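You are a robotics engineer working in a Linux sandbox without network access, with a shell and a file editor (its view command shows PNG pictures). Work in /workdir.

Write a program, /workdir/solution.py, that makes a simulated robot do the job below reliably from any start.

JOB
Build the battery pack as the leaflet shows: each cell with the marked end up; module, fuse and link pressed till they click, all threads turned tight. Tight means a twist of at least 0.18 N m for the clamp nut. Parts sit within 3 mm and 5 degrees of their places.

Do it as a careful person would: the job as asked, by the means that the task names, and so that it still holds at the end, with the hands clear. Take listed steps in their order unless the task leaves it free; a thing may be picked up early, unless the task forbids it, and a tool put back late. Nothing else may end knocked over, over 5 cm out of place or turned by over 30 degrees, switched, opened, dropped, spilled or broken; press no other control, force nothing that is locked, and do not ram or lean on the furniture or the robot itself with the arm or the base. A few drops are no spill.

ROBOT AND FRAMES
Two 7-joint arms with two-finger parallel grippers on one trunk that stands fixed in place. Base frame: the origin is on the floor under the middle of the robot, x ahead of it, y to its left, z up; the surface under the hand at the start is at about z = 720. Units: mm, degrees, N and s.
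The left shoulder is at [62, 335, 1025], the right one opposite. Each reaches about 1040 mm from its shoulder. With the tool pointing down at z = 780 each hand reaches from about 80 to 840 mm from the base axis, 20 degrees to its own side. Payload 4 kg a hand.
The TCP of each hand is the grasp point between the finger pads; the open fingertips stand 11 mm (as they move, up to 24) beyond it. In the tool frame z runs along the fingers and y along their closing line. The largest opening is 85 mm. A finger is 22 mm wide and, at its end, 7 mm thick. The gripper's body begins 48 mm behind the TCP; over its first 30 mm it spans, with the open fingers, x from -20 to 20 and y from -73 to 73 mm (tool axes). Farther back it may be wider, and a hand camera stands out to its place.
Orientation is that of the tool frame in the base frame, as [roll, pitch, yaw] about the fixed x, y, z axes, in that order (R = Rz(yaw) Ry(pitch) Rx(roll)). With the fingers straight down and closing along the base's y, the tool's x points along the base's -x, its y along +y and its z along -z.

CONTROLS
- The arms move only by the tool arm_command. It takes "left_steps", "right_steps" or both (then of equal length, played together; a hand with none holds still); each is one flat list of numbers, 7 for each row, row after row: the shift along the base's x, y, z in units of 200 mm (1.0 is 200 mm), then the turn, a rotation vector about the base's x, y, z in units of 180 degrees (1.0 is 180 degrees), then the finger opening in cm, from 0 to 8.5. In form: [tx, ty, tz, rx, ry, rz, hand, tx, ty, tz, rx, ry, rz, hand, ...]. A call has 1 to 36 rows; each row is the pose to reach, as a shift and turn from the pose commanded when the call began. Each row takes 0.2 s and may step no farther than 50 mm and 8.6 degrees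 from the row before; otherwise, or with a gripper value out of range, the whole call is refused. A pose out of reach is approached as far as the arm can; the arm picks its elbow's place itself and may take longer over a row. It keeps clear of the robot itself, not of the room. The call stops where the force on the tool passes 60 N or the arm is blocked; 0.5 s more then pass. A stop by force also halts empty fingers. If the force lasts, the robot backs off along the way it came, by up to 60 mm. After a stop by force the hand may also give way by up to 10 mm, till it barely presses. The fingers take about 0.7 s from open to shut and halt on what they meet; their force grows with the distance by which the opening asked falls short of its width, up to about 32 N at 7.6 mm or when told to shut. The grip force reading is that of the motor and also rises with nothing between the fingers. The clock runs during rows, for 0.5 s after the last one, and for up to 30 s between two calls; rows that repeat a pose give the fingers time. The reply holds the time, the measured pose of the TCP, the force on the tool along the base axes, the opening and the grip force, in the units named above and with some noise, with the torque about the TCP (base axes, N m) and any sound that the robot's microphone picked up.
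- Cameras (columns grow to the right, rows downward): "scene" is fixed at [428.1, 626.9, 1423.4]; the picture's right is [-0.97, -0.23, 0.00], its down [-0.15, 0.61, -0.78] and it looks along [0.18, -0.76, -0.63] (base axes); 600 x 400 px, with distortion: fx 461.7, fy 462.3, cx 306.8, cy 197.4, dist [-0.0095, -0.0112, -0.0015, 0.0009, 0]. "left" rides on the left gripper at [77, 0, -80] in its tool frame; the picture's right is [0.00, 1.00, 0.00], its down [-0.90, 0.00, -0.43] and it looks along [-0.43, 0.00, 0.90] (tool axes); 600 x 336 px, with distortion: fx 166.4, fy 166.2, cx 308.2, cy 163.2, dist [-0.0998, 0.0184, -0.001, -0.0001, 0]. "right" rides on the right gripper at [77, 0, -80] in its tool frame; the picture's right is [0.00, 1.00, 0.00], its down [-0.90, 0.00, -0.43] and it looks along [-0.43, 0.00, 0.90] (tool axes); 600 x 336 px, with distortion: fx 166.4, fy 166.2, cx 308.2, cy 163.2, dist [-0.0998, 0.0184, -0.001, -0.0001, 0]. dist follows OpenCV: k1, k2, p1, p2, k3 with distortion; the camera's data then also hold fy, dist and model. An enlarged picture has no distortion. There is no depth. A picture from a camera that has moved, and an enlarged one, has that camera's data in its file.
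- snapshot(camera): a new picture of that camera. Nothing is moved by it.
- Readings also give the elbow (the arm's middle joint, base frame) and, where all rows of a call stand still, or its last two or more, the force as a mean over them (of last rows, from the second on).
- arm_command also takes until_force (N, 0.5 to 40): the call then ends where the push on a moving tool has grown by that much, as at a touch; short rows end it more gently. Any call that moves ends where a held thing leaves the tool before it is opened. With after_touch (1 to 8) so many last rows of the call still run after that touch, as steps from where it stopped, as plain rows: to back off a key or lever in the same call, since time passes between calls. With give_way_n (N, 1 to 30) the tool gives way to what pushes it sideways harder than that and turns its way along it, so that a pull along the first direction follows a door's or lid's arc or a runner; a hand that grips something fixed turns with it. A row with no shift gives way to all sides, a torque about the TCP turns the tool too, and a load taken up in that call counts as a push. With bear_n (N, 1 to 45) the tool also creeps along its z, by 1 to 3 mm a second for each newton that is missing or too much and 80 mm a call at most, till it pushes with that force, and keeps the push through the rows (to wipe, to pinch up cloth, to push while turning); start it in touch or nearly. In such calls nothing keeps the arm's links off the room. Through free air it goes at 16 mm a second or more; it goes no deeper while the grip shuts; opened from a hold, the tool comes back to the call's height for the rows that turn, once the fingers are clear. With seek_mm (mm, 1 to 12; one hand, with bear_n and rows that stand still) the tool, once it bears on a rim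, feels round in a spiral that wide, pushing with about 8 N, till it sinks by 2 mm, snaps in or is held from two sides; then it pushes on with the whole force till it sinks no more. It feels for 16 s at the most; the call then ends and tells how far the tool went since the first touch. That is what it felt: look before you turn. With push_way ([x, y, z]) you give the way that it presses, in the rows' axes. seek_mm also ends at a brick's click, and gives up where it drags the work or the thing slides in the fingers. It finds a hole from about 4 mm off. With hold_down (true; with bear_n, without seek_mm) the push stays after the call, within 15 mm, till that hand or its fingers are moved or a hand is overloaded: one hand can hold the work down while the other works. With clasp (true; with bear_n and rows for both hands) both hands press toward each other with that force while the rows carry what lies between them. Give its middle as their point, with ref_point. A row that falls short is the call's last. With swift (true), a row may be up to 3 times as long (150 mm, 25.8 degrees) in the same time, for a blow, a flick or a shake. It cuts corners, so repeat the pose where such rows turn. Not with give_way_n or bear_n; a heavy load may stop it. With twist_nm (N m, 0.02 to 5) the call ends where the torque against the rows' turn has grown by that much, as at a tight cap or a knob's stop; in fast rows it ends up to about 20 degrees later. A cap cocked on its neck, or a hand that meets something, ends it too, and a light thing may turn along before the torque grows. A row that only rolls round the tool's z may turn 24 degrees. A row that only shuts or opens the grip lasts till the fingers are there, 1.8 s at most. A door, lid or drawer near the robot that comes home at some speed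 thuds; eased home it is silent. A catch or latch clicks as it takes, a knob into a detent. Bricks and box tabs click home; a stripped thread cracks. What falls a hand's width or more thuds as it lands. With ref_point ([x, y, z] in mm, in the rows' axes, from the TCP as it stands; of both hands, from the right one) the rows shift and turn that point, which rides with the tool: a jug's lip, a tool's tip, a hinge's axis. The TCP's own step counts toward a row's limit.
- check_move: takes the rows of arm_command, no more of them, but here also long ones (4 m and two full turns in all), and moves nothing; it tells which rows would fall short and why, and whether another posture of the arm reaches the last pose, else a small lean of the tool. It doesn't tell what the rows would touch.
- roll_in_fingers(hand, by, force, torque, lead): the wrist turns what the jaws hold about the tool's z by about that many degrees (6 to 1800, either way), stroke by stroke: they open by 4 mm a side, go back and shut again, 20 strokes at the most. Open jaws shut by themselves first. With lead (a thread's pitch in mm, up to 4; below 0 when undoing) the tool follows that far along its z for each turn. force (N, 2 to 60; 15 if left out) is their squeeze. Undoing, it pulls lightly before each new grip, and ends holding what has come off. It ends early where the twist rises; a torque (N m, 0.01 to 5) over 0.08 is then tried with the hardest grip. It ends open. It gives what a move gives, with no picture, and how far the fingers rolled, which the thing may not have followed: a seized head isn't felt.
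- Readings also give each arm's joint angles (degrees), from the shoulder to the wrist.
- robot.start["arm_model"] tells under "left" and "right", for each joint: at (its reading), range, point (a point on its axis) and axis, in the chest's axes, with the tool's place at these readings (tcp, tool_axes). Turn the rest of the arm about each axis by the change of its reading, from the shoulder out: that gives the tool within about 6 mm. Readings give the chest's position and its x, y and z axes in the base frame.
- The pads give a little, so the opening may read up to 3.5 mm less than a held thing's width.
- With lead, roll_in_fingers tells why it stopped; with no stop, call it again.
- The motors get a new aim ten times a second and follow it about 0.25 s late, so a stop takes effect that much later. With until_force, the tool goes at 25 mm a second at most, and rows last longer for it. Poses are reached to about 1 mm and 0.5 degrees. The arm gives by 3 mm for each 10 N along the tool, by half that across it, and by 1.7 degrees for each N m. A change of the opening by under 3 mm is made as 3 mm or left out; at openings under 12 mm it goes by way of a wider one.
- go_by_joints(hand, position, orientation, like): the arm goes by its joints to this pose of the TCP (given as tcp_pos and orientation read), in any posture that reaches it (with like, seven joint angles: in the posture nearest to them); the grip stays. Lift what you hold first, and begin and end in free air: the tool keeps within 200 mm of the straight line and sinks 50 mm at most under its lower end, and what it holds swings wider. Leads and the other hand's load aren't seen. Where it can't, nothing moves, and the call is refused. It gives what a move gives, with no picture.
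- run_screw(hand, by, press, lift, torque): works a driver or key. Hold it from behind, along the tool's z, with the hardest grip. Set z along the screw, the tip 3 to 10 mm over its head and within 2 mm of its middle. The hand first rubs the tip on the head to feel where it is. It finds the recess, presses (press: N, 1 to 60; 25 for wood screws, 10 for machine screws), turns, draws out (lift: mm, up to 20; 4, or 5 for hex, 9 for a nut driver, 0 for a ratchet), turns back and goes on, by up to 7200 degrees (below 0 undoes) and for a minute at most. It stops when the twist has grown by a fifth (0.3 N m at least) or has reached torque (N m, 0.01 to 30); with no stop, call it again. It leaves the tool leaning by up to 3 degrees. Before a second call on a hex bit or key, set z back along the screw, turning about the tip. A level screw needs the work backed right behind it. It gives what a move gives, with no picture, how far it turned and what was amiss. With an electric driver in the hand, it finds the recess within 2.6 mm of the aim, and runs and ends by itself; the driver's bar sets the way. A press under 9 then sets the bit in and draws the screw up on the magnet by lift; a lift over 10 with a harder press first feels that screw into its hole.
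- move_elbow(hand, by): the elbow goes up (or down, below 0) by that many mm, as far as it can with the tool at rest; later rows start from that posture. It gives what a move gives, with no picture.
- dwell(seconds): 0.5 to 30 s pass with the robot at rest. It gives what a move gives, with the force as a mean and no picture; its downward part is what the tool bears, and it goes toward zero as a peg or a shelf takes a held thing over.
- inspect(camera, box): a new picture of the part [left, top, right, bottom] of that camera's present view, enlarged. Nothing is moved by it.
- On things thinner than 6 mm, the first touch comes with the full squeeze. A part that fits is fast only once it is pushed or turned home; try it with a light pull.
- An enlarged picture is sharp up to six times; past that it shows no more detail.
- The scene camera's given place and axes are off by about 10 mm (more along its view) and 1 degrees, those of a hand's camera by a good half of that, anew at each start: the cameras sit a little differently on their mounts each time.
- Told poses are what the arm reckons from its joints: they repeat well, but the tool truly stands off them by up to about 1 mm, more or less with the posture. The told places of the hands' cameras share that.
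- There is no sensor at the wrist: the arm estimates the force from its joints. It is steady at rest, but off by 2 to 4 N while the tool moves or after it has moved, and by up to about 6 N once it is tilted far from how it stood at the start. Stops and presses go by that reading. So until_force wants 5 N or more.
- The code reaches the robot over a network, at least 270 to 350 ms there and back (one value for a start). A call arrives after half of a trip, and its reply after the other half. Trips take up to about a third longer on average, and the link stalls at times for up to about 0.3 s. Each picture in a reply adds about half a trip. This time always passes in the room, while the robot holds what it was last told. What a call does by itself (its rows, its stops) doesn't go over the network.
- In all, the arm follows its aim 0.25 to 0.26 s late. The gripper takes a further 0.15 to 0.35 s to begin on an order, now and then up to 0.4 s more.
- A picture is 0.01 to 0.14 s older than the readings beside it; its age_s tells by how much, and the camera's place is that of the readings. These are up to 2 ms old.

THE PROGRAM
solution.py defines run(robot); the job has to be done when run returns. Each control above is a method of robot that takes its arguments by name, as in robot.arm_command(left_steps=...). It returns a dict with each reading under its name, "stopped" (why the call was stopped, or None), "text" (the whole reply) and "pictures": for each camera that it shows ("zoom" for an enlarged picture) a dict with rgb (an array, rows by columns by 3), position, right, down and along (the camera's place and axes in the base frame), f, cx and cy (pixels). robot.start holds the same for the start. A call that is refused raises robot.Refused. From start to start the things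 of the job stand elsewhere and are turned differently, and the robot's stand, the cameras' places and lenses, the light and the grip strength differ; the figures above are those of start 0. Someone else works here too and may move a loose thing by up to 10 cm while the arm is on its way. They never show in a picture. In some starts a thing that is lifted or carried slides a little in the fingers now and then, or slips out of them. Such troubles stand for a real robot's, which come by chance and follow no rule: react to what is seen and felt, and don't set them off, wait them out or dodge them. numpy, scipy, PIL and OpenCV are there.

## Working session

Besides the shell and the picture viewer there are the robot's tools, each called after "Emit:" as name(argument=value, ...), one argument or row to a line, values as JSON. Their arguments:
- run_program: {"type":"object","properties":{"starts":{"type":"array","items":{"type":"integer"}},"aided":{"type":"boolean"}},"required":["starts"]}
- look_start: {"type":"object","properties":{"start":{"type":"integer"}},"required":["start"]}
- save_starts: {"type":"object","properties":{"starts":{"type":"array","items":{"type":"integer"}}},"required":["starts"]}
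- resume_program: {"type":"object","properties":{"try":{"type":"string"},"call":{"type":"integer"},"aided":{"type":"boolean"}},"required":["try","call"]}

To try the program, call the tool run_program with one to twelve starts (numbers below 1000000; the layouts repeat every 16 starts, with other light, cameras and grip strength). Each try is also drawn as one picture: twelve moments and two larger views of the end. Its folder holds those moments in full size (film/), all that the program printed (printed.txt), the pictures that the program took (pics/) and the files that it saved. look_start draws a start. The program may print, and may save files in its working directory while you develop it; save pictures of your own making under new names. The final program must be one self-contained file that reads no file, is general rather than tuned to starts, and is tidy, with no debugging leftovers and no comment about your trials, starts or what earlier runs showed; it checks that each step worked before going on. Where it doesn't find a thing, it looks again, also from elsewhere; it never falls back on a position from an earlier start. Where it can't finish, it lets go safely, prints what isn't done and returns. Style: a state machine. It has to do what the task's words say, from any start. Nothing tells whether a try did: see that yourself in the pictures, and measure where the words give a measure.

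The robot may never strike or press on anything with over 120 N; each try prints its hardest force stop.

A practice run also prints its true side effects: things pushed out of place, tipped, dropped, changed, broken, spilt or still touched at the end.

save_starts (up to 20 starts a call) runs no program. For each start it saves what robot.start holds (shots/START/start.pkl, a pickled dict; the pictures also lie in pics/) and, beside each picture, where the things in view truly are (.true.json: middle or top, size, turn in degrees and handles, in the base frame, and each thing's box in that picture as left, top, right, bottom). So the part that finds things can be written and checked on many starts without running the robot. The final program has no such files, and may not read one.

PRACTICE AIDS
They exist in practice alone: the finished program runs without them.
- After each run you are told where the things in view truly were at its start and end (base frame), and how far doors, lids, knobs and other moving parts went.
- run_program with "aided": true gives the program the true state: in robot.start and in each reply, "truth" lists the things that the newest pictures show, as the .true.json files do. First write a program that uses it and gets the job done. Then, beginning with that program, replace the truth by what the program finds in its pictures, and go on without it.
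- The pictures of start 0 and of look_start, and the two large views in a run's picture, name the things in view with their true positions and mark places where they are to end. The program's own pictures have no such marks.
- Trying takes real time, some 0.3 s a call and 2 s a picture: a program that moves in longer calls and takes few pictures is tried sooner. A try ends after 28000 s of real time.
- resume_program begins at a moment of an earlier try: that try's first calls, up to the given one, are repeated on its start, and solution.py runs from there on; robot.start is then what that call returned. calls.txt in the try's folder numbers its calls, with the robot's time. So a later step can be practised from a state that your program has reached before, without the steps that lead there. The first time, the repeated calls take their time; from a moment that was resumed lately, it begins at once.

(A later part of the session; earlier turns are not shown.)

```bash
cd /workdir; cat src/e_plan.py src/f_world.py
```

```text
# ---------------------------------------------------------------- where the parts go and how they can be held

PUSH_FITS = (MODULE, FUSE, LINK)


@dataclass(eq=False)
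class Seat:
    name: str
    kind: Kind
    pose: np.ndarray        # in the cradle's frame
    rim: float              # the part first meets the pack this far above its seat
    mouth: float            # and has found its way in below this height
    side: int = 0           # of the hand that has to fill it, if it matters
    filled: bool = False
    fast: bool = False      # whether its part has been pressed home or turned tight
    run_down: float = 0.0   # how far its nut has been screwed on
    felt_home: int = 0      # how often a press found it at its depth but brought no click

    @property
    def done(self):
        return self.filled and (self.fast or self.kind in (CELL, CLAMP, STRIP))


def leaflet():
    """The seats in the leaflet's order; those of the nuts are where their threads begin."""
    cells = [Seat(f"cell {8 - slot} ({'plus' if slot % 2 else 'minus'} up)", CELL,
                  frame(ROW_X, SLOT_Y[slot], 32.3, pitch=0 if slot % 2 else 180), 24, 18)
             for slot in (7, 5, 3, 1, 6, 4, 2, 0)]
    return cells + [Seat("clamp", CLAMP, frame(ROW_X, 0, 68.2), 13.3, 3),
                    Seat("contact strip", STRIP, frame(ROW_X, 0, 70.3), 10.3, 3),
                    Seat("right nut", NUT, frame(ROW_X, POSTS[0], 85.7), 3.2, 2.3, side=-1),
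                    Seat("left nut", NUT, frame(ROW_X, POSTS[1], 85.7), 3.2, 2.3, side=1),
                    Seat("guard module", MODULE, frame(-25, 60, 9.5), 7.2, 6.1),
                    Seat("fuse", FUSE, frame(-25, -12, 22), 11.2, 8),
                    Seat("link", LINK, frame(-25, -75, 22.2), 10, 6)]


@dataclass(eq=False)
class Grip:
    tool: np.ndarray        # in the part's frame
    width: float
    cost: float
    lean: float


def grips(width, lowest, depth, yaws, leans, cost=0.0, side=np.eye(4)):
    """Grips from above whose pads reach down to the lowest point and overlap the part by the depth."""
    pad = grid(spaced(-11, 11, 1), [0], tip_length(width) - spaced(0, 37, 1))
    found = []
    for yaw, lean in itertools.product(yaws, leans):
        points = apply(pointing((0, 0, 0), yaw, lean), pad)
        floor = points[:, 2].min()
        middle = points[points[:, 2] < floor + depth].mean(axis=0)
        tool = pointing(np.subtract(lowest, [middle[0], middle[1], floor]), yaw, lean)
        found.append(Grip(side @ tool, width, cost + (lean / 60) ** 2, lean))
    return found


SPOT = Kind("spot to press on", [], period=0)
LEANS = (0, -15, 15, -30, 30, -45, 45)
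LYING = frame(pitch=-90)
GRIPS = {
    CELL: [grip for end in (frame(), frame(pitch=180)) for grip in (
        grips(18.4, (0, 0, 8.5), 24, [0], LEANS, side=end) + grips(18.4, (0, 0, 16.5), 16, [0], LEANS, 0.8, end)
        + grips(18.4, (19, 0, -6.5), 16, [0, 180], (0, -25, 25), 2, end @ LYING))]
    + [grip for y in (0, -6, 6) for grip in grips(65, (0, y, -6.5), 16, [90, 270], (0, -20, 20), 3 + abs(y) / 12, LYING)],
    CLAMP: [grip for y in (0, -25, 25, -50, 50, -75, 75) for grip in grips(26.5, (0, y, -10.5), 10.5, [90], LEANS, (y / 55) ** 2)],
    STRIP: grips(15, (0, 0, 2), 10, [0], LEANS) + grips(20, (0, 0, 2), 10, [90], LEANS, 0.3),
    NUT: grips(25, (0, 0, -6), 11, [0], LEANS),
    MODULE: [grip for x in (0, -4, 4, -8, 8) for grip in grips(24, (x, -6, 2.5), 6.5, [0, 180], LEANS, (x / 4.5) ** 2)]
    + grips(17, (0, -6, 2.5), 6.5, [90, 270], LEANS, 0.3) + grips(46, (0, 0, -6.5), 6.5, [0, 180], LEANS, 3),
    FUSE: grips(29, (1.5, 0, -2.6), 7, [0, 180], (0, -20, 20, -35, 35, -45, 45, -55, 55, -62, 62), side=LYING),
    LINK: grips(22, (1.5, 0, -4), 10, [0, 180], (0, -20, 20, -35, 35, -45, 45, -55, 55, -62, 62), side=LYING),
    CRADLE: grips(36, (-25, -12, 2.5), 10, [0], (0, 15, 30, 45)),
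    SPOT: grips(0, (0, 0, 0), 1, [0], (0, -15, 15, -30, 30)),
}

TOO_COSTLY = 7.0
PICK_STROKE, RELEASE_STROKE = 9.0, 6.0
HOVER = 60.0


@dataclass
class Hold:
    """A hand holding a part that stands at a pose."""
    hand: Hand
    grip: Grip
    pose: np.ndarray
    cost: float

    @property
    def tool(self):
        return self.pose @ self.grip.tool


@dataclass
class Move:
    """A part's way from where it lies to a seat, or else to a free spot on the mat."""
    part: Part
    pick: Hold
    place: Hold
    cost: float
    seat: Seat = None
    within: np.ndarray = None   # the part's pose in that seat, in the cradle's frame
    meeting: tuple = None       # the holds of the giving and the taking hand in a handover
    dragged: bool = False       # whether shut fingertips draw the part over the mat
    retreat: bool = False       # whether it only empties the hand after a setback


def cheapest(options):
    return min((option for option in options if option), key=lambda option: option.cost, default=None)


class Planner:
    """Chooses hands and grips for one kind of part among the given obstacles."""

    def __init__(self, hands, kind, obstacles):
        self.hands, self.kind, self.obstacles = hands, kind, obstacles

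    def crowding(self, tool, width, stroke):
        """A penalty for the little room that the gripper has here and on its way down."""
        boxes = gripper_boxes(width + stroke, stroke)
        corners = apply(tool, box_corners(boxes))
        if corners[:, 2].min() < TABLE + 1:
            return np.inf
        near = self.obstacles[np.all((self.obstacles > corners.min(axis=0) - 6) & (self.obstacles < corners.max(axis=0) + 6), axis=1)]
        near, room = apply(inv(tool), near), 6.0
        for lift in (0, 12, 28, 55):
            points = near - lift * tool[2, :3]
            room = min(room, box_distance(boxes, points[np.all(np.abs(points - (25, 0, -140)) < (85, 82, 175), axis=1)]))
            if room < 0.8:
                return np.inf
        return excess(-room, -6, 3.3)

    def hold(self, hand, grip, poses, stroke, lift=HOVER):
        """The easiest of these poses at which the hand can have the part in this grip, or None."""
        tools = poses @ grip.tool
        upward = tools.copy()
        upward[:, 2, 3] += lift
        costs = (np.maximum(hand.strain(tools), hand.strain(upward)) + hand.misgivings(tools)
                 + excess(angle(tools[:, :3, 2], -UP), 58, 4) + (tools[:, 2, 1] / 0.45) ** 2)
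        best = Hold(hand, grip, None, TOO_COSTLY)
        for which in np.argsort(costs):
            if costs[which] < best.cost - 0.05:
                cost = costs[which] + self.crowding(tools[which], grip.width, stroke)
                best = min(best, Hold(hand, grip, poses[which], cost), key=lambda hold: hold.cost)
        return best if best.pose is not None else None

    def holds(self, pose, stroke, like=None, lift=HOVER):
        """The ways to hold the part at a pose, the easiest first; like limits them to some hands and grips."""
        pairs = [(hold.hand, hold.grip) for hold in like] if like is not None else itertools.product(self.hands, GRIPS[self.kind])
        found = [self.hold(hand, grip, pose @ self.kind.spins, stroke, lift) for hand, grip in pairs]
        return sorted(filter(None, found), key=lambda hold: hold.cost + hold.grip.cost)

    def places(self, pose, side, like=None):
        """The ways to hold the part in its seat; a nut has to be turned by the upright tool of its side."""
        if self.kind is not NUT:
            return self.holds(pose, RELEASE_STROKE, like)
        holds = self.holds(pose, PICK_STROKE, like, lift=14)
        return [hold for hold in holds if hold.grip.lean == 0 and hold.hand.side == side]

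    @staticmethod
    def direct(part, picks, places):
        return cheapest(Move(part, pick, place, pick.cost + place.cost + pick.grip.cost) for pick in picks for place in places
                        if pick.hand is place.hand and pick.grip is place.grip)

    def handed_over(self, part, picks, places):
        """One hand picks a cell up and the other takes it by the free end."""
        pairs = [Move(part, pick, place, 3 + pick.cost + pick.grip.cost + place.cost + place.grip.cost)
                 for pick in picks for place in places
                 if pick.hand is not place.hand and pick.grip.tool[2, 3] * place.grip.tool[2, 3] < -1]
        for move in sorted(pairs, key=lambda move: move.cost)[:12]:
            move.meeting = meet(move.pick, move.place)
            if move.meeting:
                return move
        return None

    def free_poses(self, bench, pitch, height, most=10):
        """Poses on the mat with room all round, within easy reach."""
        spots = bench.area(15, -25, -70, -25, -25)
        poses = [frame(*spot, TABLE + height, pitch=pitch, yaw=yaw) for spot in spots for yaw in (0, -25, 25)[:1 + 2 * self.kind.long]]
        spine = grid([0], spaced(-112, 112, 8) if self.kind.long else [0], [0])
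        tree = cKDTree(np.vstack([self.obstacles, bench.covered])[:, :2])
        room = np.array([tree.query(apply(pose, spine)[:, :2])[0].min() for pose in poses])
        inside = np.array([np.all(np.abs(apply(inv(bench.pose) @ pose, spine)[:, :2]) < bench.half - 10) for pose in poses])
        merit = np.minimum(room, 55) - 0.05 * np.array([norm(pose[:2, 3] - (560, 0)) for pose in poses])
        chosen = []
        for which in np.argsort(-merit):
            if inside[which] and room[which] > 24 and all(norm(poses[which][:2, 3] - other[:2, 3]) > 50 for other in chosen):
                chosen.append(poses[which])
        yaws = [0] if self.kind.long or not (self.kind.period or pitch % 180) else range(0, 360, 30)
        return [stepped(pose, [0, 0, 0, 0, 0, yaw]) for pose in chosen[:most] for yaw in yaws]

    def staged(self, part, picks, stages, places=None):
        """Puts the part down at that stage from which it gets to its seat most easily."""
        moves = []
        for stage in stages:
            onward = self.direct(part, self.holds(stage, PICK_STROKE, places[:6]), places) if places else None
            move = (onward or not places) and self.direct(part, picks, self.holds(stage, PICK_STROKE, picks[:6]))
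            if move:
                move.cost += 2 + (onward.cost if onward else 0)
                moves.append(move)
        return cheapest(moves)


def meet(pick, place):
    """Where in the air two hands can both hold a cell, or None."""
    giver_above = np.sign(pick.grip.tool[2, 3]) * pick.hand.side
    found = []
    for x, tilt, yaw in itertools.product((540, 580), (-30, -15, 0, 15, 30), (-20, 0, 20)):
        poses = frame(x, 0, 930, roll=tilt - 90 * giver_above, yaw=yaw) @ CELL.spins
        pair = []
        for hold in (pick, place):
            tools = poses @ hold.grip.tool
            lowest = (tools @ np.c_[box_corners(gripper_boxes(30)), np.ones(128)].T)[:, 2].min(axis=1)
            costs = hold.hand.strain(tools) + excess(-lowest, -860, 10) + excess(tools[:, 2, 2], -0.3, 0.4)
            pair.append(Hold(hold.hand, hold.grip, poses[np.argmin(costs)], costs.min()))
        found.append(pair)
    boxes, skin = gripper_boxes(20 + PICK_STROKE, PICK_STROKE), gripper_points(20 + PICK_STROKE)
    for giver, taker in sorted(found, key=lambda pair: pair[0].cost + pair[1].cost):
        if giver.cost + taker.cost < 3 and box_distance(boxes, apply(inv(giver.tool) @ taker.tool, skin)) > 6:
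            return giver, taker
    return None


# ---------------------------------------------------------------- what is known, and what to move next

SURE = 0.85     # a part found with this score is no ghost


class World:
    def __init__(self, hands):
        self.hands, self.seats, self.loose = hands, leaflet(), []
        self.bench = self.cradle = None
        self.ghosts = []        # parts that were not there on a closer look

    def pose_of(self, seat):
        return shifted(self.cradle.pose @ seat.pose, -UP * seat.run_down)

    def nut_of(self, hand):
        return next(seat for seat in self.seats if seat.side == hand.side)

    def built(self):
        return [self.cradle] + [Part(seat.kind, self.pose_of(seat)) for seat in self.seats if seat.filled]

    def obstacles(self, *without):
        parts = [part for part in self.built() + self.loose if part not in without]
        return np.vstack([self.bench.boards, self.bench.wood] + [part.points for part in parts])

    def take_stock(self, views, thorough):
        """Finds the fixed things and as many loose parts of each kind as there are empty seats.

        A thorough search also covers the table round the mat and all the ways in which a fallen part may lie.
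        """
        self.bench, self.loose, found = Bench(views, self.cradle), [], {}
        wanted = Counter(seat.kind for seat in self.seats if not seat.filled)
        for kind, count in wanted.items():
            rests = [(height, kind.turns(pitch)) for pitch, height in kind.rests]
            area = self.bench.search_area(kind, thorough)
            found[kind] = self.ranked(find_loose(kind, views, area, rests, self.built(), count + 4))
        sure = [part for kind in wanted for score, part in found[kind][:wanted[kind]] if score > SURE]
        for kind, count in wanted.items():
            if thorough and sum(part.kind is kind for part in sure) < count:
                area = self.bench.search_area(kind, thorough)
                found[kind] = self.ranked(found[kind] + find_loose(kind, views, area, kind.falls, self.built() + sure, count + 3))
            self.loose += [part for _, part in found[kind][:count]]
        self.bench.make_room(self.loose)

    def ranked(self, found):
        """Scores and parts that lie well apart, the likeliest first; a part is less likely where a ghost was."""
        kept = []
        for score, part in sorted(((score - 0.4 * self.doubts(part), part) for score, part in found), key=lambda pair: -pair[0]):
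            if all(norm(part.pose[:3, 3] - other.pose[:3, 3]) > 17 for _, other in kept):
                kept.append((score, part))
        return kept

    def doubts(self, part):
        return sum(ghost.kind is part.kind and norm(ghost.pose[:2, 3] - part.pose[:2, 3]) < 12 for ghost in self.ghosts)

    def lying_on(self, part):
        """The loose parts that would be lifted with this one."""
        def over(other):
            points = apply(inv(part.pose), other.points)
            return sum(np.sum(solid.depth(points - drop * part.pose[2, :3]) > 1.5) for drop in range(4, 30, 4)
                       for solid in part.kind.solids[:2])

        return [other for other in self.loose if other is not part and other.pose[2, 3] > part.pose[2, 3] - 3 and over(other) > 3]

    def spin_for(self, move, held):
        """The pose in its seat to which the part is brought most easily as it sits in the fingers, or None."""
        hold = replace(move.place, grip=replace(move.place.grip, tool=inv(held)))
        planner = Planner(self.hands, move.part.kind, self.obstacles(move.part))
        holds = planner.places(self.cradle.pose @ move.within, hold.hand.side, [hold])
        return inv(self.cradle.pose) @ holds[0].pose if holds else None

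    def move_aside(self, part, keep_free=NO_POINTS, picks=None):
        """A move that takes a part to a free spot, clear of the given points; or None."""
        planner = Planner(self.hands, part.kind, self.obstacles(part))
        picks = picks or planner.holds(part.pose, PICK_STROKE)
        spots = Planner(self.hands, part.kind, np.vstack([planner.obstacles, keep_free]))
        moves = (planner.staged(part, picks, spots.free_poses(self.bench, *rest)) for rest in part.kind.stages(part.pose))
        return next(filter(None, moves), None)

    def next_move(self, seat):
        """The move that fills the seat or, if there is none, one that leads to it."""
        goal, kind = self.pose_of(seat), seat.kind
        parts = [part for part in self.lying_on(Part(kind, goal)) or self.loose if part.kind is kind]
        places = Planner(self.hands, kind, self.obstacles(*parts[:len(parts) == 1])).places(goal, seat.side)
        if not parts or not places:
            return self.clearing_move(Part(kind, goal))
        free = [part for part in parts if not self.lying_on(part)]
        planners = {part: Planner(self.hands, kind, self.obstacles(part)) for part in free}
        picks = {part: planners[part].holds(part.pose, PICK_STROKE) for part in free}
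        free = sorted((part for part in free if picks[part]), key=lambda part: picks[part][0].cost)
        move = cheapest(Planner.direct(part, picks[part], places) for part in free)
        if kind is CELL and not move and all(part.pose[:3, 2] @ goal[:3, 2] < 0.5 for part in free):
            move = cheapest(planners[part].handed_over(part, picks[part], places) for part in free)
        if move:
            move.seat, move.within = seat, inv(self.cradle.pose) @ move.place.pose
        if not move or move.cost > 6 and not move.meeting:
            for part in [part for part in free if part.pose[:3, 2] @ goal[:3, 2] > -0.5][:1]:
                stages = planners[part].free_poses(self.bench, *kind.stages(goal)[0])
                move = cheapest([move, planners[part].staged(part, picks[part], stages, places)])
        moves = itertools.chain((self.move_aside(part, part.points) for part in free),
                                map(self.clearing_move, parts), map(self.drag_move, parts))
        return move or next(filter(None, moves), None)

    def post_strain(self, cradle):
        """How hard it is for upright hands to reach both posts of a cradle at this pose."""
        return max(hand.strain(cradle @ shifted(self.nut_of(hand).pose, UP * 14) @ NUT.spins @ GRIPS[NUT][0].tool).min()
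                   for hand in self.hands)

    def posts_too_far(self):
        return self.post_strain(self.cradle.pose) > 1

    def cradle_move(self):
        """A move that brings both posts under an upright hand, or clears its way; None if they are."""
        def gap(points, pose):
            return box_distance(np.array([[(-43, -120, -PLATE), (47, 120, 200)]]), apply(inv(pose), points))

        if not self.posts_too_far():
            return None
        now, strain = self.cradle.pose, self.post_strain
        options, least = [], min(8, gap(self.bench.wood, now) - 0.5)
        for shift in grid(spaced(-110, 0, 10), spaced(-60, 60, 10), [0]):
            way = [shifted(now, shift * share) for share in (0.3, 0.6, 1)]
            if strain(way[-1]) < strain(now) - 0.3 and min(gap(self.bench.wood, pose) for pose in way) > least:
                blockers = [part for part in self.loose if min(gap(part.points, pose) for pose in way) < 8
                            or gap(part.points, way[-1]) < min(32, gap(part.points, now))]
                options.append((2 * strain(way[-1]) + norm(shift) / 50 + 0.7 * len(blockers), way, blockers))
        fixed = set()
        for _, way, blockers in sorted(options, key=lambda option: option[0]):
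            if fixed.intersection(blockers):
                continue
            if blockers:
                move = self.move_aside(blockers[0], np.vstack([apply(pose, CRADLE.points) for pose in way]))
                fixed.add(blockers[0])
            else:
                around = np.vstack([self.obstacles(self.cradle), apply(now, CRADLE.solids[-3].corners)])
                planner = Planner(self.hands, CRADLE, around)
                move = planner.direct(self.cradle, planner.holds(now, PICK_STROKE),
                                      Planner(self.hands, CRADLE, self.bench.wood).holds(way[-1], PICK_STROKE))
            if move:
                return move
        return None

    def fingertip_hold(self, hands, spot):
        """How one of these hands can set its shut fingertips on this point."""
        obstacles = self.obstacles()
        holds = Planner(hands, SPOT, obstacles[obstacles[:, 2] > spot[2] + 2]).holds(frame(*spot), 0)
        if not holds:
            raise Setback("no way was found to press there")
        return holds[0]

    def clearing_move(self, part):
        """A move that takes away what lies on or next to this part, or None."""
        tree = cKDTree(part.points[:, :2])
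        gaps = {other: tree.query(other.points[:, :2])[0].min() for other in self.loose if other is not part}
        others = self.lying_on(part) or sorted((other for other in gaps if gaps[other] < 35), key=gaps.get)
        moves = (self.move_aside(other, np.vstack([part.points, other.points])) for other in others)
        return next(filter(None, moves), None)

    def drag_move(self, part):
        """A move that draws a part, under the shut fingertips, toward more room and easier reach; or None."""
        obstacles, top = self.obstacles(part), part.top
        tree = cKDTree(obstacles[obstacles[:, 2] > part.points[:, 2].min() + 2, :2])

        def merit(shift):
            first, last = (tree.query((part.points + share * shift)[:, :2])[0].min() for share in (0.3, 1))
            return 3 * min(first, 4) + min(last, 30) - 0.3 * norm((top + shift)[:2] - self.bench.pose[:2, 3] + (40, 0))

        shift = max((frame(yaw=yaw)[:3, 0] * 35 for yaw in range(0, 360, 15)), key=merit)
        planner = Planner(self.hands, SPOT, obstacles[obstacles[:, 2] > top[2] - 2])
        move = planner.direct(part, planner.holds(frame(*top), 0), planner.holds(frame(*top + shift), 0))
        return move and replace(move, dragged=True)
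```

```bash
cd /workdir; sed -n 1,290p src/g_build.py
```

```text
# ---------------------------------------------------------------- the state machine

CRUISE = TABLE + 118          # gripper and load cross the bench above this height
MOST_SETBACKS, MOST_CHOICES = 14, 60    # without a seat being done
PITCH = 1.0

# Yaw, lean, aim in front of the label, and height of the poses from which a camera is calibrated.
LABEL_STATIONS = [(0, 10, 0, 880), (45, 25, 0, 890), (70, -10, 30, 880), (110, -35, 30, 880), (165, -25, 50, 880)]
# Position, yaw and lean of the left hand's poses for looking over the bench; the right hand mirrors them.
FRONT_STATIONS = [((600, 400, 910), 0, 0), ((600, 130, 910), 0, 0), ((650, 40, 890), 0, 10)]
BACK_STATIONS = [((620, 200, 910), 130, -15), ((640, 420, 910), 170, -15)]
OUTER_STATIONS = [((620, 570, 910), 120, -10), ((610, 560, 900), 20, 5)]


class Builder:
    """Each state is a method that returns the next state; a Setback leads to the state recover."""

    def __init__(self, robot):
        self.robot = robot
        self.hands = [Hand(robot, "left"), Hand(robot, "right")]
        self.world = World(self.hands)
        self.move = self.hand = self.held = None      # the move under way, its hand, and the part's pose in that
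        self.seat = self.subject = None               # the seat being worked on, and the part to be examined next
        self.examined = set()
        self.setbacks = self.choices = self.done = self.surveys = self.retries = 0

    def run(self):
        state = self.unfold
        while state:
            try:
                state = state()
            except (Setback, self.robot.Refused, ValueError, IndexError) as trouble:
                print(f"Setback in {state.__name__}: {trouble}")
                self.setbacks += 1
                state = self.recover if self.setbacks <= MOST_SETBACKS else None if state == self.finish else self.finish
        undone = [seat.name for seat in self.world.seats if not seat.done]
        print("Not done: " + ", ".join(undone) if undone else "The battery pack is built.")

    # -- looking

    def look_from(self, hand, stations):
        """Wide views from the stations, which lie a little elsewhere on each round."""
        views, wander = [], 25 * np.sin(self.surveys * np.array([2.0, 2.7, 0.0]))
        for (x, y, z), yaw, lean in stations:
            hand.travel(pointing(wander + (x, y * hand.side, z), yaw * hand.side, lean), CRUISE)
            views.append(hand.look())
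        return views

    def spot_cradle(self, hand, views):
        """Searches the views for the cradle, and goes to the likeliest places till it can read the label."""
        area = grid(spaced(480, 820, 4), spaced(-340, 340, 4))
        turns = [frame(yaw=yaw) for yaw in spaced(-45, 45, 5)]
        found = [entry for view in views for entry in search(CRADLE, [view], area, [(PLATE, turns)], 2)]
        found += [(0.6, self.world.cradle.pose)] if self.world.cradle else []
        for _, pose in sorted(found, key=lambda entry: -entry[0])[:4]:
            hand.travel(hand.viewpoint(pose[:3, 3], 0, 10, 880), CRUISE)
            view = hand.look(apply(pose, LABEL_CORNERS * [2, 1.55, 1]))
            for sighting in (sight_label(view, pose @ frame(y=aside)) for aside in (0, -48, 48)):
                if unmistakable(sighting):
                    return Part(CRADLE, sighting[0])
        raise Setback("the cradle was not seen")

    def calibrate(self, hand, label_views, tip_views):
        """Finds where the hand's camera truly sits, and how much higher the arm stands than it reckons."""
        camera, pose = hand.camera, self.world.cradle.pose
        for tips in [[]] + [tip_views] * 3:
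            found = [(view, sight_label(view, pose)) for view in label_views]
            found = [(view, sighting[1]) for view, sighting in found if sighting]
            if len(found) < 3:
                raise Setback("the cradle's label could not be read")
            pose = fit_camera(camera, found, pose, tips)
            for view in label_views:
                view.refresh()
        camera.rise = LABEL_HEIGHT - pose[2, 3]
        hand.aim, self.world.cradle.pose = hand.pose, shifted(pose, UP * camera.rise)
        hand.calibrated = True

    def sight_cradle(self, hand, tool):
        """Measures the cradle's pose anew, from near this tool pose where the fingers leave the label in view."""
        near = self.world.cradle.pose.copy()
        near[2, 3] = LABEL_HEIGHT
        screens = [(np.eye(4), gripper_boxes(max(hand.opening, hand.width))[:11])]
        screens += [(self.held, bounds(self.move.part.kind.corners))] if self.holding else []
        steps = grid(spaced(-160, 40, 40), spaced(-120, 120, 40), [0], [0], [0], spaced(-80, 80, 40))
        poses = np.array([hand.within_reach(stepped(tool, step)) for step in steps])
        marks = np.array([readable_marks(hand.camera, inv(near) @ pose, screens) for pose in poses])
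        costs = excess(-marks, -7, 1.5) + hand.strain(poses) + norm(steps / ([120] * 5 + [25]), axis=1)
        for _ in range(2):
            vantage = poses[np.argmin(costs + hand.misgivings(poses))]
            hand.travel(vantage, CRUISE, self.load)
            view = hand.look(apply(near, LABEL_CORNERS))
            sighting = sight_label(view, near)
            if unmistakable(sighting) or sighting and norm(step_between(near, sighting[0])[[0, 1, 5]]) < 8:
                self.world.cradle.pose = fit_label(view, sighting[1], near)
                return
            costs += 5 * (norm(poses[:, :3, 3] - vantage[:3, 3], axis=1) < 50)
        raise Setback("the cradle is not where it was")

    def close_views(self, part):
        """Looks closely at a part from two sides."""
        hand = self.hands[bool(part.pose[1, 3] < 0)]
        self.call_up(hand, 85)
        around = part.pose[:3, 3] + grid(*[[-1, 1]] * 3) * ((130, 130, 10) if part.kind.long else (42, 42, 10))
        height, views = max(CRUISE + 30, part.pose[2, 3] + 80), []
        for yaw, lean in ((0, 15), (150, -25)):
            hand.travel(hand.viewpoint(part.pose[:3, 3], yaw * hand.side, lean, height), CRUISE)
            views.append(hand.look(around))
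        return views

    def confirm(self, part, views, guess, play, reach=2.0):
        """The pose of a loose part as these close views show it."""
        pose, score, share = fit_part(part.kind, views, guess, play, reach)
        if score + share < 0.55:
            self.world.ghosts.append(part)
            raise Setback(f"the {part.kind.name} is not where it was")
        return pose

    def check_hold(self):
        """Sees where the part sits in the fingers; it can slide and turn in the plane of the pads."""
        hand, kind = self.hand, self.move.part.kind
        if not self.holding:
            raise Setback(f"the {kind.name} has slipped out of the fingers")
        view = hand.look(apply(hand.pose @ self.held, kind.corners * ([2, 1.1, 2] if kind.long else 1.5)))
        best, least = None, -1.0
        for slide, turn, reach in ((0.5, 0.15, 2), (3.5, 0.5, 4), (3.5, 6, 4)):
            if least < (0.6 if kind is CELL else 1):
                play = [slide, 0.1, slide, 0.05, turn, 0.05]
                pose, share = fit_outline(kind, [view], view.tool @ self.held, play, view.tool[:3, :3], reach)
                if best is None or share > max(least, 0.45):
                    best, least = pose, share + 0.15
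        self.held = inv(view.tool) @ best

    # -- handling

    def other(self, hand):
        return self.hands[hand is self.hands[0]]

    def park(self, hand):
        goal = pointing((400, 520 * hand.side, 1020), 30 * hand.side)
        if norm(hand.aim[:3, 3] - goal[:3, 3]) > 10:
            hand.travel(goal, CRUISE)

    def call_up(self, hand, opening):
        """Parks the other hand and sets this one's opening for its next move."""
        self.park(self.other(hand))
        hand.opening = opening

    @property
    def holding(self):
        return self.held is not None and self.hand.width > 6

    @property
    def load(self):
        """The held part's corners in the tool frame."""
        return apply(self.held, self.move.part.kind.corners) if self.holding else NO_POINTS

    @property
    def goal(self):
        """The tool pose at which the held part is in its seat."""
        return self.world.cradle.pose @ self.move.within @ inv(self.held)

    @property
    def height(self):
        """How far the held part is above its seat."""
        return self.hand.pose[2, 3] - self.goal[2, 3]

    @property
    def foot(self):
        """The held part's frame, shifted down to the level of its lowest point."""
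        pose = self.hand.pose @ self.held
        return shifted(pose, UP * (apply(self.hand.pose, self.load)[:, 2].min() - pose[2, 3]))

    def above(self, tool):
        """The pose over this one at which gripper and load clear all that is on the bench."""
        points = np.vstack([box_corners(gripper_boxes(self.hand.width)), self.load])
        return shifted(tool, UP * max(CRUISE - 6 - apply(tool, points)[:, 2].min(), 0))

    def reach_for(self, hand, tool, what, slack=1.5):
        """Lowers the open fingers round something, ready to stop at a touch."""
        if hand.feel(tool) and hand.pose[2, 3] > tool[2, 3] + slack:
            hand.shunned.append(tool)
            raise Setback(f"the fingers met something beside the {what}")

    def grasp(self, hand, grip, pose):
        """Shuts the fingers on the part that stands at this pose; they open again if it is not there."""
        off = step_between(np.eye(4), inv(pose @ grip.tool) @ hand.pose) * [1, 0, 1, 0, 1, 0]
        opening = hand.opening
        hand.set_opening(0)
        width = hand.width
        if not -4.5 < width - grip.width < 3:
            hand.set_opening(opening)
            hand.shunned.append(hand.aim)
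            raise Setback(f"the fingers shut to {width:.0f} mm, not to {grip.width:.0f} mm")
        self.hand, self.held = hand, inv(grip.tool @ stepped(np.eye(4), off))

    def let_go(self, stroke):
        hand, self.held = self.hand, None
        hand.set_opening(self.move.place.grip.width + stroke)
        hand.lift(HOVER)

    def settle(self):
        """Pushes the held part down lightly, rocking it unless it is nearly at the bottom."""
        if self.height > 2:
            self.hand.rock(self.foot, self.move.part.kind.size)
        else:
            self.hand.bear(9, [self.hand.aim] * 3, slant=0)

    def set_fingertips(self, hold, margin=0.0):
        """Sets a hand's shut fingertips on a spot, which may be higher than supposed by the margin."""
        hand = hold.hand
        hand.opening = 0
        hand.travel(shifted(hold.tool, UP * HOVER), CRUISE)
        hand.move(shifted(hold.tool, UP * (margin + 15)), 15)
        hand.feel(shifted(hold.tool, -UP * 4), shift=2.5)
        if not -4 < hand.pose[2, 3] - hold.tool[2, 3] < margin + 4:
            hand.shunned.append(hold.tool)
            raise Setback("the fingertips did not come down where they should")

    def roll(self, hand, seat, degrees, torque):
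        """Turns a nut down till the torque is reached. Returns how far the fingers rolled, and whether it was."""
        rolled = 0.0
        while degrees - rolled > 90:
            hand.use("roll_in_fingers", by=degrees - rolled, force=20, torque=torque, lead=PITCH)
            stroke = abs(hand.reply["fingers rolled"])
            rolled += stroke
            seat.run_down += PITCH * stroke / 360
            if hand.reply["stopped"] or stroke < 5:
                slipped_at = re.search(r"slip, at about ([\d.]+) N m", hand.reply["text"])
                return rolled, float(slipped_at[1]) > 0.8 * torque if slipped_at else "torque asked for" in hand.reply["text"]
        return rolled, False

    # -- states

    def unfold(self):
        for hand in sorted(self.hands, key=lambda hand: hand.side * hand.aim[1, 3]):
            hand.go_home()
        return self.survey

    def survey(self):
        """Looks over the bench with both hands, and calibrates their cameras on the first round."""
        world, views, thorough = self.world, [], self.surveys > 0
        for hand in self.hands:
            self.call_up(hand, 85)
            views += self.look_from(hand, FRONT_STATIONS)
            if not hand.calibrated:
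                balance_colours(hand.camera, views[-3:])
            if hand is self.hands[0]:
                world.cradle = self.spot_cradle(hand, views[-2:])
            labels, tips = [], []
            for yaw, lean, ahead, height in LABEL_STATIONS[::2 if hand.calibrated else 1]:
                target = apply(world.cradle.pose, (-ahead, 0, 0))
                hand.travel(hand.viewpoint(target, yaw * hand.side, lean, height), CRUISE)
                views.append(hand.look())
                if not hand.calibrated:
                    labels.append(hand.look(apply(world.cradle.pose, LABEL_CORNERS * [2, 1.1, 1])))
                    tips.append(hand.look(apply(hand.pose, ROUND_FINGERTIPS)))
            if labels:
                self.calibrate(hand, labels, tips)
            views += self.look_from(hand, BACK_STATIONS + OUTER_STATIONS * thorough)
        for view in views:
            view.refresh()
        world.take_stock(views, thorough)
        self.examined.clear()
        self.surveys += 1
        return self.choose

    def choose(self):
        world = self.world
        done = sum(seat.filled + seat.done for seat in world.seats)
        if done > self.done:
            self.done, self.setbacks, self.choices = done, 0, 0
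        self.choices += 1
        seat = next((seat for seat in world.seats if not seat.done), None)
        if not seat or self.choices > MOST_CHOICES:
            return self.finish
        if seat.kind is NUT:
            seat = next((nut for nut in world.seats if nut.kind is NUT and not nut.filled), seat)
        self.seat = seat
        if seat.filled:
            return self.tighten if seat.kind is NUT else self.press_home
        if all(part.kind is not seat.kind for part in world.loose):
            return self.check_seat
        unseen = [part for part in world.loose if part not in self.examined and not part.plain_to_see]
        self.subject = next((part for part in unseen if part.kind is seat.kind), None)
        if not self.subject and seat.kind is NUT and world.posts_too_far():
            self.subject = next(iter(unseen), None)
        if not self.subject:
            self.move, self.retries = seat.kind is NUT and world.cradle_move() or world.next_move(seat), 0
```

```bash
cd /workdir; sed -n 291,560p src/g_build.py
```

```text
            if not self.move:
                raise Setback(f"no way was found to bring the {seat.name} to its seat")
            self.subject = next((part for part in unseen if part is self.move.part), None)
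        if self.subject:
            return self.examine
        return self.draw_cradle if self.move.part is world.cradle else self.drag if self.move.dragged else self.fetch

    def examine(self):
        part = self.subject
        views = self.close_views(part)
        for view in views:
            self.world.bench.carve(view)
        part.pose = settled(part.kind, self.confirm(part, views, part.pose, resting_play(part.kind, part.pose), 4))
        self.examined.add(part)
        return self.choose

    def fetch(self):
        """Hovers over the part, measures its place once more, and picks it up."""
        pick, part = self.move.pick, self.move.part
        hand = pick.hand
        self.call_up(hand, pick.grip.width + PICK_STROKE)
        hand.travel(shifted(pick.tool, UP * HOVER), CRUISE)
        view = hand.look(np.vstack([part.points + shift for shift in grid([-14, 14], [-14, 14], [0])]))
        part.pose = self.confirm(part, [view], pick.pose, level_play(part.kind, pick.pose, 4, 6))
        step = step_between(pick.pose, part.pose)
        if norm(step[:3]) > 5 or norm(step[3:]) > 10:
            return self.choose
        tool = part.pose @ pick.grip.tool
        hand.move(shifted(tool, UP * 45))
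        self.reach_for(hand, tool, part.kind.name)
        self.grasp(hand, pick.grip, part.pose)
        hand.move(shifted(hand.aim, UP * HOVER), 10)
        return self.hand_over if self.move.meeting else self.insert if self.move.seat else self.set_down

    def hand_over(self):
        giving, taking = self.move.meeting
        giver, taker = giving.hand, taking.hand
        giver.travel(giving.pose @ inv(self.held), CRUISE, self.load)
        self.check_hold()
        cell = giver.pose @ self.held @ inv(giving.pose) @ taking.pose
        away = cell[:3, 2] * np.sign(taking.grip.tool[2, 3])
        taker.opening = taking.grip.width + 20
        taker.travel(shifted(cell @ taking.grip.tool, away * 110), CRUISE)
        try:
            taker.move(shifted(cell @ taking.grip.tool, away * 45))
            view = taker.look(apply(cell, CELL.corners * [3, 3, 1.3]))
            cell, share = fit_outline(CELL, [view], cell, [1, 1, 1, 0.3, 0.3, 0.05], cell[:3, :3])
            if share < 0.15:
                raise Setback("the cell is not in the giving hand")
            taker.move(shifted(cell @ taking.grip.tool, away * 35))
            if taker.feel(cell @ taking.grip.tool):
                raise Setback("the taking hand met something")
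            self.grasp(taker, taking.grip, cell)
            giver.set_opening(giving.grip.width + 20)
        finally:
            idle = self.other(self.hand)
            idle.move(shifted(idle.aim, away * (110 if idle is taker else -110)), 20)
            self.park(idle)
        return self.insert

    def set_down(self):
        hand, move = self.hand, self.move
        hand.travel(self.above(move.place.tool), CRUISE, self.load)
        self.check_hold()
        tool = move.place.pose @ inv(self.held)
        hand.move(shifted(tool, UP * 40), 20)
        hand.feel(shifted(tool, -UP * 1.5), force=6)
        if hand.pose[2, 3] > tool[2, 3] + 2.5 + 0.5 * self.retries and self.retries < 5:
            hand.shunned.append(move.place.tool)
            raise Setback(f"the {move.part.kind.name} came down on something")
        move.part.pose = move.place.pose
        self.let_go(PICK_STROKE)
        return self.recover if move.retreat else self.choose

    def drag(self):
        """Draws a part that cannot be gripped where it lies to where it can."""
        move, hand = self.move, self.move.pick.hand
        shift = (move.place.pose - move.pick.pose)[:3, 3]
        self.call_up(hand, 0)
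        self.set_fingertips(move.pick)
        hand.bear(7, [hand.aim] * 4 + hand.line(hand.aim, shifted(hand.aim, shift), 3))
        hand.ease()
        hand.lift(HOVER)
        self.setbacks += 1
        return self.unfold

    def draw_cradle(self):
        """Takes the cradle by its fuse socket and draws it over the mat."""
        move, cradle = self.move, self.world.cradle
        hand, grip = move.pick.hand, move.pick.grip
        self.call_up(hand, grip.width + PICK_STROKE)
        self.sight_cradle(hand, shifted(move.pick.tool, UP * 130))
        tool = cradle.pose @ grip.tool
        hand.travel(shifted(tool, UP * 90), CRUISE)
        hand.move(shifted(tool, UP * 45), 20)
        self.reach_for(hand, tool, "socket", 2)
        self.grasp(hand, grip, cradle.pose)
        stuck = hand.feel(shifted(hand.aim, (move.place.pose - cradle.pose)[:3, 3] * [1, 1, 0]), force=20)
        cradle.pose = hand.pose @ self.held
        self.let_go(PICK_STROKE)
        self.sight_cradle(hand, shifted(hand.aim, UP * 70))
        if stuck:
            raise Setback("the cradle ran into something")
        return self.choose

    def insert(self):
        """Measures cradle and held part from just beside the seat, and lowers the part till it touches."""
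        hand, seat = self.hand, self.move.seat
        self.sight_cradle(hand, self.above(self.goal))
        self.check_hold()
        within = self.world.spin_for(self.move, self.held)
        if within is not None:
            self.move.within = within
        elif norm(step_between(self.held, inv(self.move.place.grip.tool))) > 4:
            self.retries += 2
            raise Setback(f"the {seat.name} has slid too far in the fingers")
        tool = self.goal
        hand.travel(hand.within_reach(self.above(tool), LONGEST_REACH), CRUISE - 8, self.load)
        hand.move(shifted(tool, UP * max(seat.rim + 12, min(self.height, 55))), 20)
        hand.clicked = False
        if not hand.feel(shifted(tool, UP * (seat.rim + 2.5))):
            hand.feel(shifted(tool, -UP * 2), force=8, shift=1.5)
        if not self.holding or self.height > seat.rim + 4:
            hand.shunned.append(tool)
            raise Setback(f"the {seat.name} met something over its seat")
        return self.work_in

    def work_in(self):
        """Rocks the part under a light push, and feels round for the way in if that is not enough."""
        hand, cradle, seat = self.hand, self.world.cradle, self.move.seat
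        mouth = max(seat.mouth, self.height - (seat.rim - seat.mouth) - 0.7)
        self.settle()
        if self.height > mouth and not hand.clicked:
            hand.bear(9, [hand.aim] * 2, slant=0, seek_mm=4 if seat.kind is CELL or seat.kind.long else 2.5)
            cradle.pose = shifted(cradle.pose, 0.8 * (hand.pose - self.goal)[:3, 3] * [1, 1, 0])
            self.settle()
        hand.ease()
        if not hand.clicked and not (-3.8 if seat.kind is NUT else -6) < self.height < mouth:
            hand.shunned.append(self.goal)
            raise Setback(f"the {seat.name} stopped {self.height:.1f} mm over its seat")
        return self.screw_on if seat.kind is NUT else self.press if seat.kind in PUSH_FITS else self.release

    def screw_on(self):
        """Runs a nut down to just above the strip; run further, it would lever up the other end."""
        self.held = None
        self.roll(self.hand, self.move.seat, 4.3 * 360, torque=0.06)
        return self.release

    def tighten(self):
        """One hand holds the cradle down while the other turns its nut tight."""
        world = self.world
        hand = next(hand for hand in self.hands if not world.nut_of(hand).fast)
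        holder, seat = self.other(hand), world.nut_of(hand)
        self.call_up(hand, GRIPS[NUT][0].width + PICK_STROKE)
        turning = Planner(self.hands, NUT, world.bench.wood).places(world.pose_of(seat), hand.side)
        if not turning:
            raise Setback(f"the {seat.name} is out of reach")
        within = inv(world.cradle.pose) @ turning[0].tool
        self.sight_cradle(hand, hand.within_reach(shifted(turning[0].tool, UP * 50)))
        tool = world.cradle.pose @ within
        hand.travel(hand.within_reach(shifted(tool, UP * 30), LONGEST_REACH), CRUISE - 8)
        self.set_fingertips(world.fingertip_hold([holder], apply(world.cradle.pose, (-22, 106 * holder.side, 0))))
        holder.bear(20, [holder.aim] * 8, hold_down=True)
        self.reach_for(hand, tool, seat.name, 2)
        rolled, seat.fast = self.roll(hand, seat, 5 * 360, torque=0.3)
        hand.lift(30)
        holder.ease()
        holder.lift(HOVER)
        if not seat.fast:
            raise Setback(f"the {seat.name} does not get tight")
        if rolled > 150:
            world.nut_of(holder).fast = False
        return self.choose

    def press(self):
        """Presses the held part into its socket; a leaning hand, which turns under load, only sets it firmly."""
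        hand, seat = self.hand, self.move.seat
        hand.press((12, 18) if abs(self.move.place.grip.lean) > 30 else (12, 17, 22, 27, 32), self.goal, self.foot)
        if not hand.clicked:
            self.check_hold()
            if angle((hand.pose @ self.held)[:3, 2], UP) > 7:
                raise Setback(f"the {seat.name} has turned in the fingers")
        return self.release

    def release(self):
        hand, seat, part = self.hand, self.move.seat, self.move.part
        part.pose = hand.pose @ (inv(self.move.place.grip.tool) if self.held is None else self.held)
        self.let_go(RELEASE_STROKE if seat.kind is not NUT else PICK_STROKE)
        self.world.loose.remove(part)
        seat.fast = seat.kind in PUSH_FITS and hand.clicked
        view = hand.look(apply(part.pose, part.kind.corners * ([2, 1.1, 2] if part.kind.long else [2, 2, 1.2])))
        seat.filled = stands_at(part.kind, [view], part.pose) or seat.fast or seat.kind is CELL
        return self.choose if seat.filled else self.check_seat

    def check_seat(self):
        """Looks closely at the seat: its part is in it, lies askew on it and counts as loose, or is gone."""
        seat = self.seat
        part = Part(seat.kind, shifted(self.world.pose_of(seat), UP * min(seat.mouth / 2, 2)))
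        views = self.close_views(part)
        seat.filled = stands_at(part.kind, views, part.pose)
        if not seat.filled:
            seat.run_down = 0.0
            lean = 2 if part.kind.long else 8
            part.pose, share = fit_outline(part.kind, views, part.pose, [3, 3, 5, lean, 8, lean / 2], reach=4)
            if share < 0.45:
                raise Setback(f"the {seat.name} is not in its seat")
            self.world.loose.append(part)
            self.examined.add(part)
        return self.choose

    def press_home(self):
        """Presses on the top of a part with shut fingers till it clicks, or has twice been felt to be home."""
        world, seat = self.world, self.seat
        hold = world.fingertip_hold(self.hands, Part(seat.kind, world.pose_of(seat)).top)
        hand = hold.hand
        self.call_up(hand, 0)
        self.sight_cradle(hand, shifted(hold.tool, UP * 110))
        hold = world.fingertip_hold([hand], Part(seat.kind, world.pose_of(seat)).top)
        hand.clicked = False
        self.set_fingertips(hold, seat.rim)
        hand.press((20, 32, 45), hand.pose, hand.pose @ frame(z=tip_length(0)))
        seat.felt_home += hand.pose[2, 3] < hold.tool[2, 3] + 1.5
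        hand.lift(HOVER)
        seat.fast = hand.clicked or seat.felt_home > 1
        if not seat.fast:
            hand.shunned.append(hold.tool)
        return self.choose if seat.fast else self.check_seat

    def recover(self):
        """Lifts the hands clear. A part still held is tried once more or put down; then the robot looks round."""
        if not self.holding:
            self.held = None
        for hand in self.hands:
            hand.ease()
            if hand.aim[2, 3] < CRUISE + 30:
                hand.lift(CRUISE + 40 - hand.aim[2, 3])
        if self.holding:
            self.retries += 1
            receiver = self.hand is self.move.place.hand
            if self.retries < 3 and self.move.seat:
                return self.insert if receiver else self.hand_over
            move = self.world.move_aside(self.move.part, picks=[self.move.place if receiver else self.move.pick])
            self.move = move or Move(self.move.part, self.move.pick, self.move.pick, 0)
            self.move.retreat = True
            return self.set_down
        for hand in self.hands:
            hand.back_off()
        return self.unfold

    def finish(self):
        """Clears the hands; a part still held is first lowered till it stands on something."""
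        if self.holding:
            self.hand.feel(shifted(self.hand.aim, UP * (TABLE - self.hand.aim[2, 3])), force=6)
            self.let_go(PICK_STROKE)
        for hand in self.hands:
            self.park(hand)
        return None


def run(robot):
    Builder(robot).run()
```

```bash
cd /workdir; ls tools; cp -r src bak/src_ctx14a
```

```text
026_start3: whole job done (in pieces). recover/move_back/ghosts/shunned written. Link snap 20-32N. Next: broad aided runs (starts 320+layout), look at slips.
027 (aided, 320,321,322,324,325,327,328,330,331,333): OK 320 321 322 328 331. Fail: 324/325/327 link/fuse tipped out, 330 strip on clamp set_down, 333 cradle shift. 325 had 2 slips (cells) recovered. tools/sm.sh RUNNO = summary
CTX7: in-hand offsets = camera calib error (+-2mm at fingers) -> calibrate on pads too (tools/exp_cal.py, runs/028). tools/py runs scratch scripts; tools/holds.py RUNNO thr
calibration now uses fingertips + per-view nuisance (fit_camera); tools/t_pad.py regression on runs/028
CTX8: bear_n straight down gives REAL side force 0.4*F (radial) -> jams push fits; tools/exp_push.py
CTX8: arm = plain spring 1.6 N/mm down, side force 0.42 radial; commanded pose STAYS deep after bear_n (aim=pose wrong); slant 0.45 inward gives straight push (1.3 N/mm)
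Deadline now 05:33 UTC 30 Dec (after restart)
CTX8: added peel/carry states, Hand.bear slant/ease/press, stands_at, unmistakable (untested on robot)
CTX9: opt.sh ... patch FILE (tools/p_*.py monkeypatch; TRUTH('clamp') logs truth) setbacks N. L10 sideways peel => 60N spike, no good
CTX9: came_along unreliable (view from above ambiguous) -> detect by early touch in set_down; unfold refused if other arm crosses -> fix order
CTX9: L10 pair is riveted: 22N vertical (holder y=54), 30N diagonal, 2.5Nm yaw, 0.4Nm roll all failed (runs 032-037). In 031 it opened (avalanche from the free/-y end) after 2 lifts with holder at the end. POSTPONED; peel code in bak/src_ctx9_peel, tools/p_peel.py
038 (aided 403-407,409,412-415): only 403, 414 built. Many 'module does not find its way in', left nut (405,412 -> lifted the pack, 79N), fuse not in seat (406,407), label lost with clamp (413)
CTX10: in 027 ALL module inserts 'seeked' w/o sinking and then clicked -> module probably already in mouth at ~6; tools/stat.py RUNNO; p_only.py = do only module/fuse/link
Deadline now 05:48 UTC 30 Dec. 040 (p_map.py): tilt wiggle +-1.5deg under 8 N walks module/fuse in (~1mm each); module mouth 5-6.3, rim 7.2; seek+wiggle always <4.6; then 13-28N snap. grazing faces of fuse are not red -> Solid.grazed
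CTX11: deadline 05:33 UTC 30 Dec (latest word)
CTX11: insert split into insert/work_in (rock), check_seat state, Seat.rim/mouth/run_down; tools/ed.py (sub, between) for edits
041 (aided 432-434,436-440,443-445,447): 7/12. Fail: 434,443 left nut fell after screw_on; 437 cell fell near boards; 444 module stops 5.5; 445 strip no hold
CTX11: posts are +-107 (truth 214 apart); lath under strip unseen at first survey; nut seek can fall off post (height -5)
ctx12: tool offset (camera.offset) added to calibration: big gain. spin_for re-plan, stepped press, covered ground.
ctx13: end grips for lying cells, tip_over idea for inverted nut/module
047: end grip works (437)
048 (aided 464-472,477-479): 9/12. 465 module, 469 fuse fell on cradle, 472 clamp 48 off
CTX13: slides (3-5mm) go along gravity; along the camera's line of sight they are invisible (465 module, 469 fuse) -> seek falls off socket. Plan: rock pre-compensation, seek travel guard, sight cost, nut rolls in x, clamp length test, tip_over
__pycache__
at.sh
build.sh
cal.pkl
calload.py
ck.py
dev.py
devrun.py
ed.py
exp2.py
exp_base.py
exp_cal.py
exp_push.py
geo.py
holds.py
hs.py
ins.py
lg.sh
meas.py
mont.py
near.py
opt.json
opt.sh
p_map.py
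p_only.py
p_peel.py
pal.npy
plotw.py
py
refit.py
showfit.py
sm.sh
stat.py
sv.py
t_cal.py
t_close.py
t_dims.py
t_find.py
t_mod.py
t_pad.py
t_plan.py
t_strip.py
t_world.py
world.pkl
x0_right.npy
```

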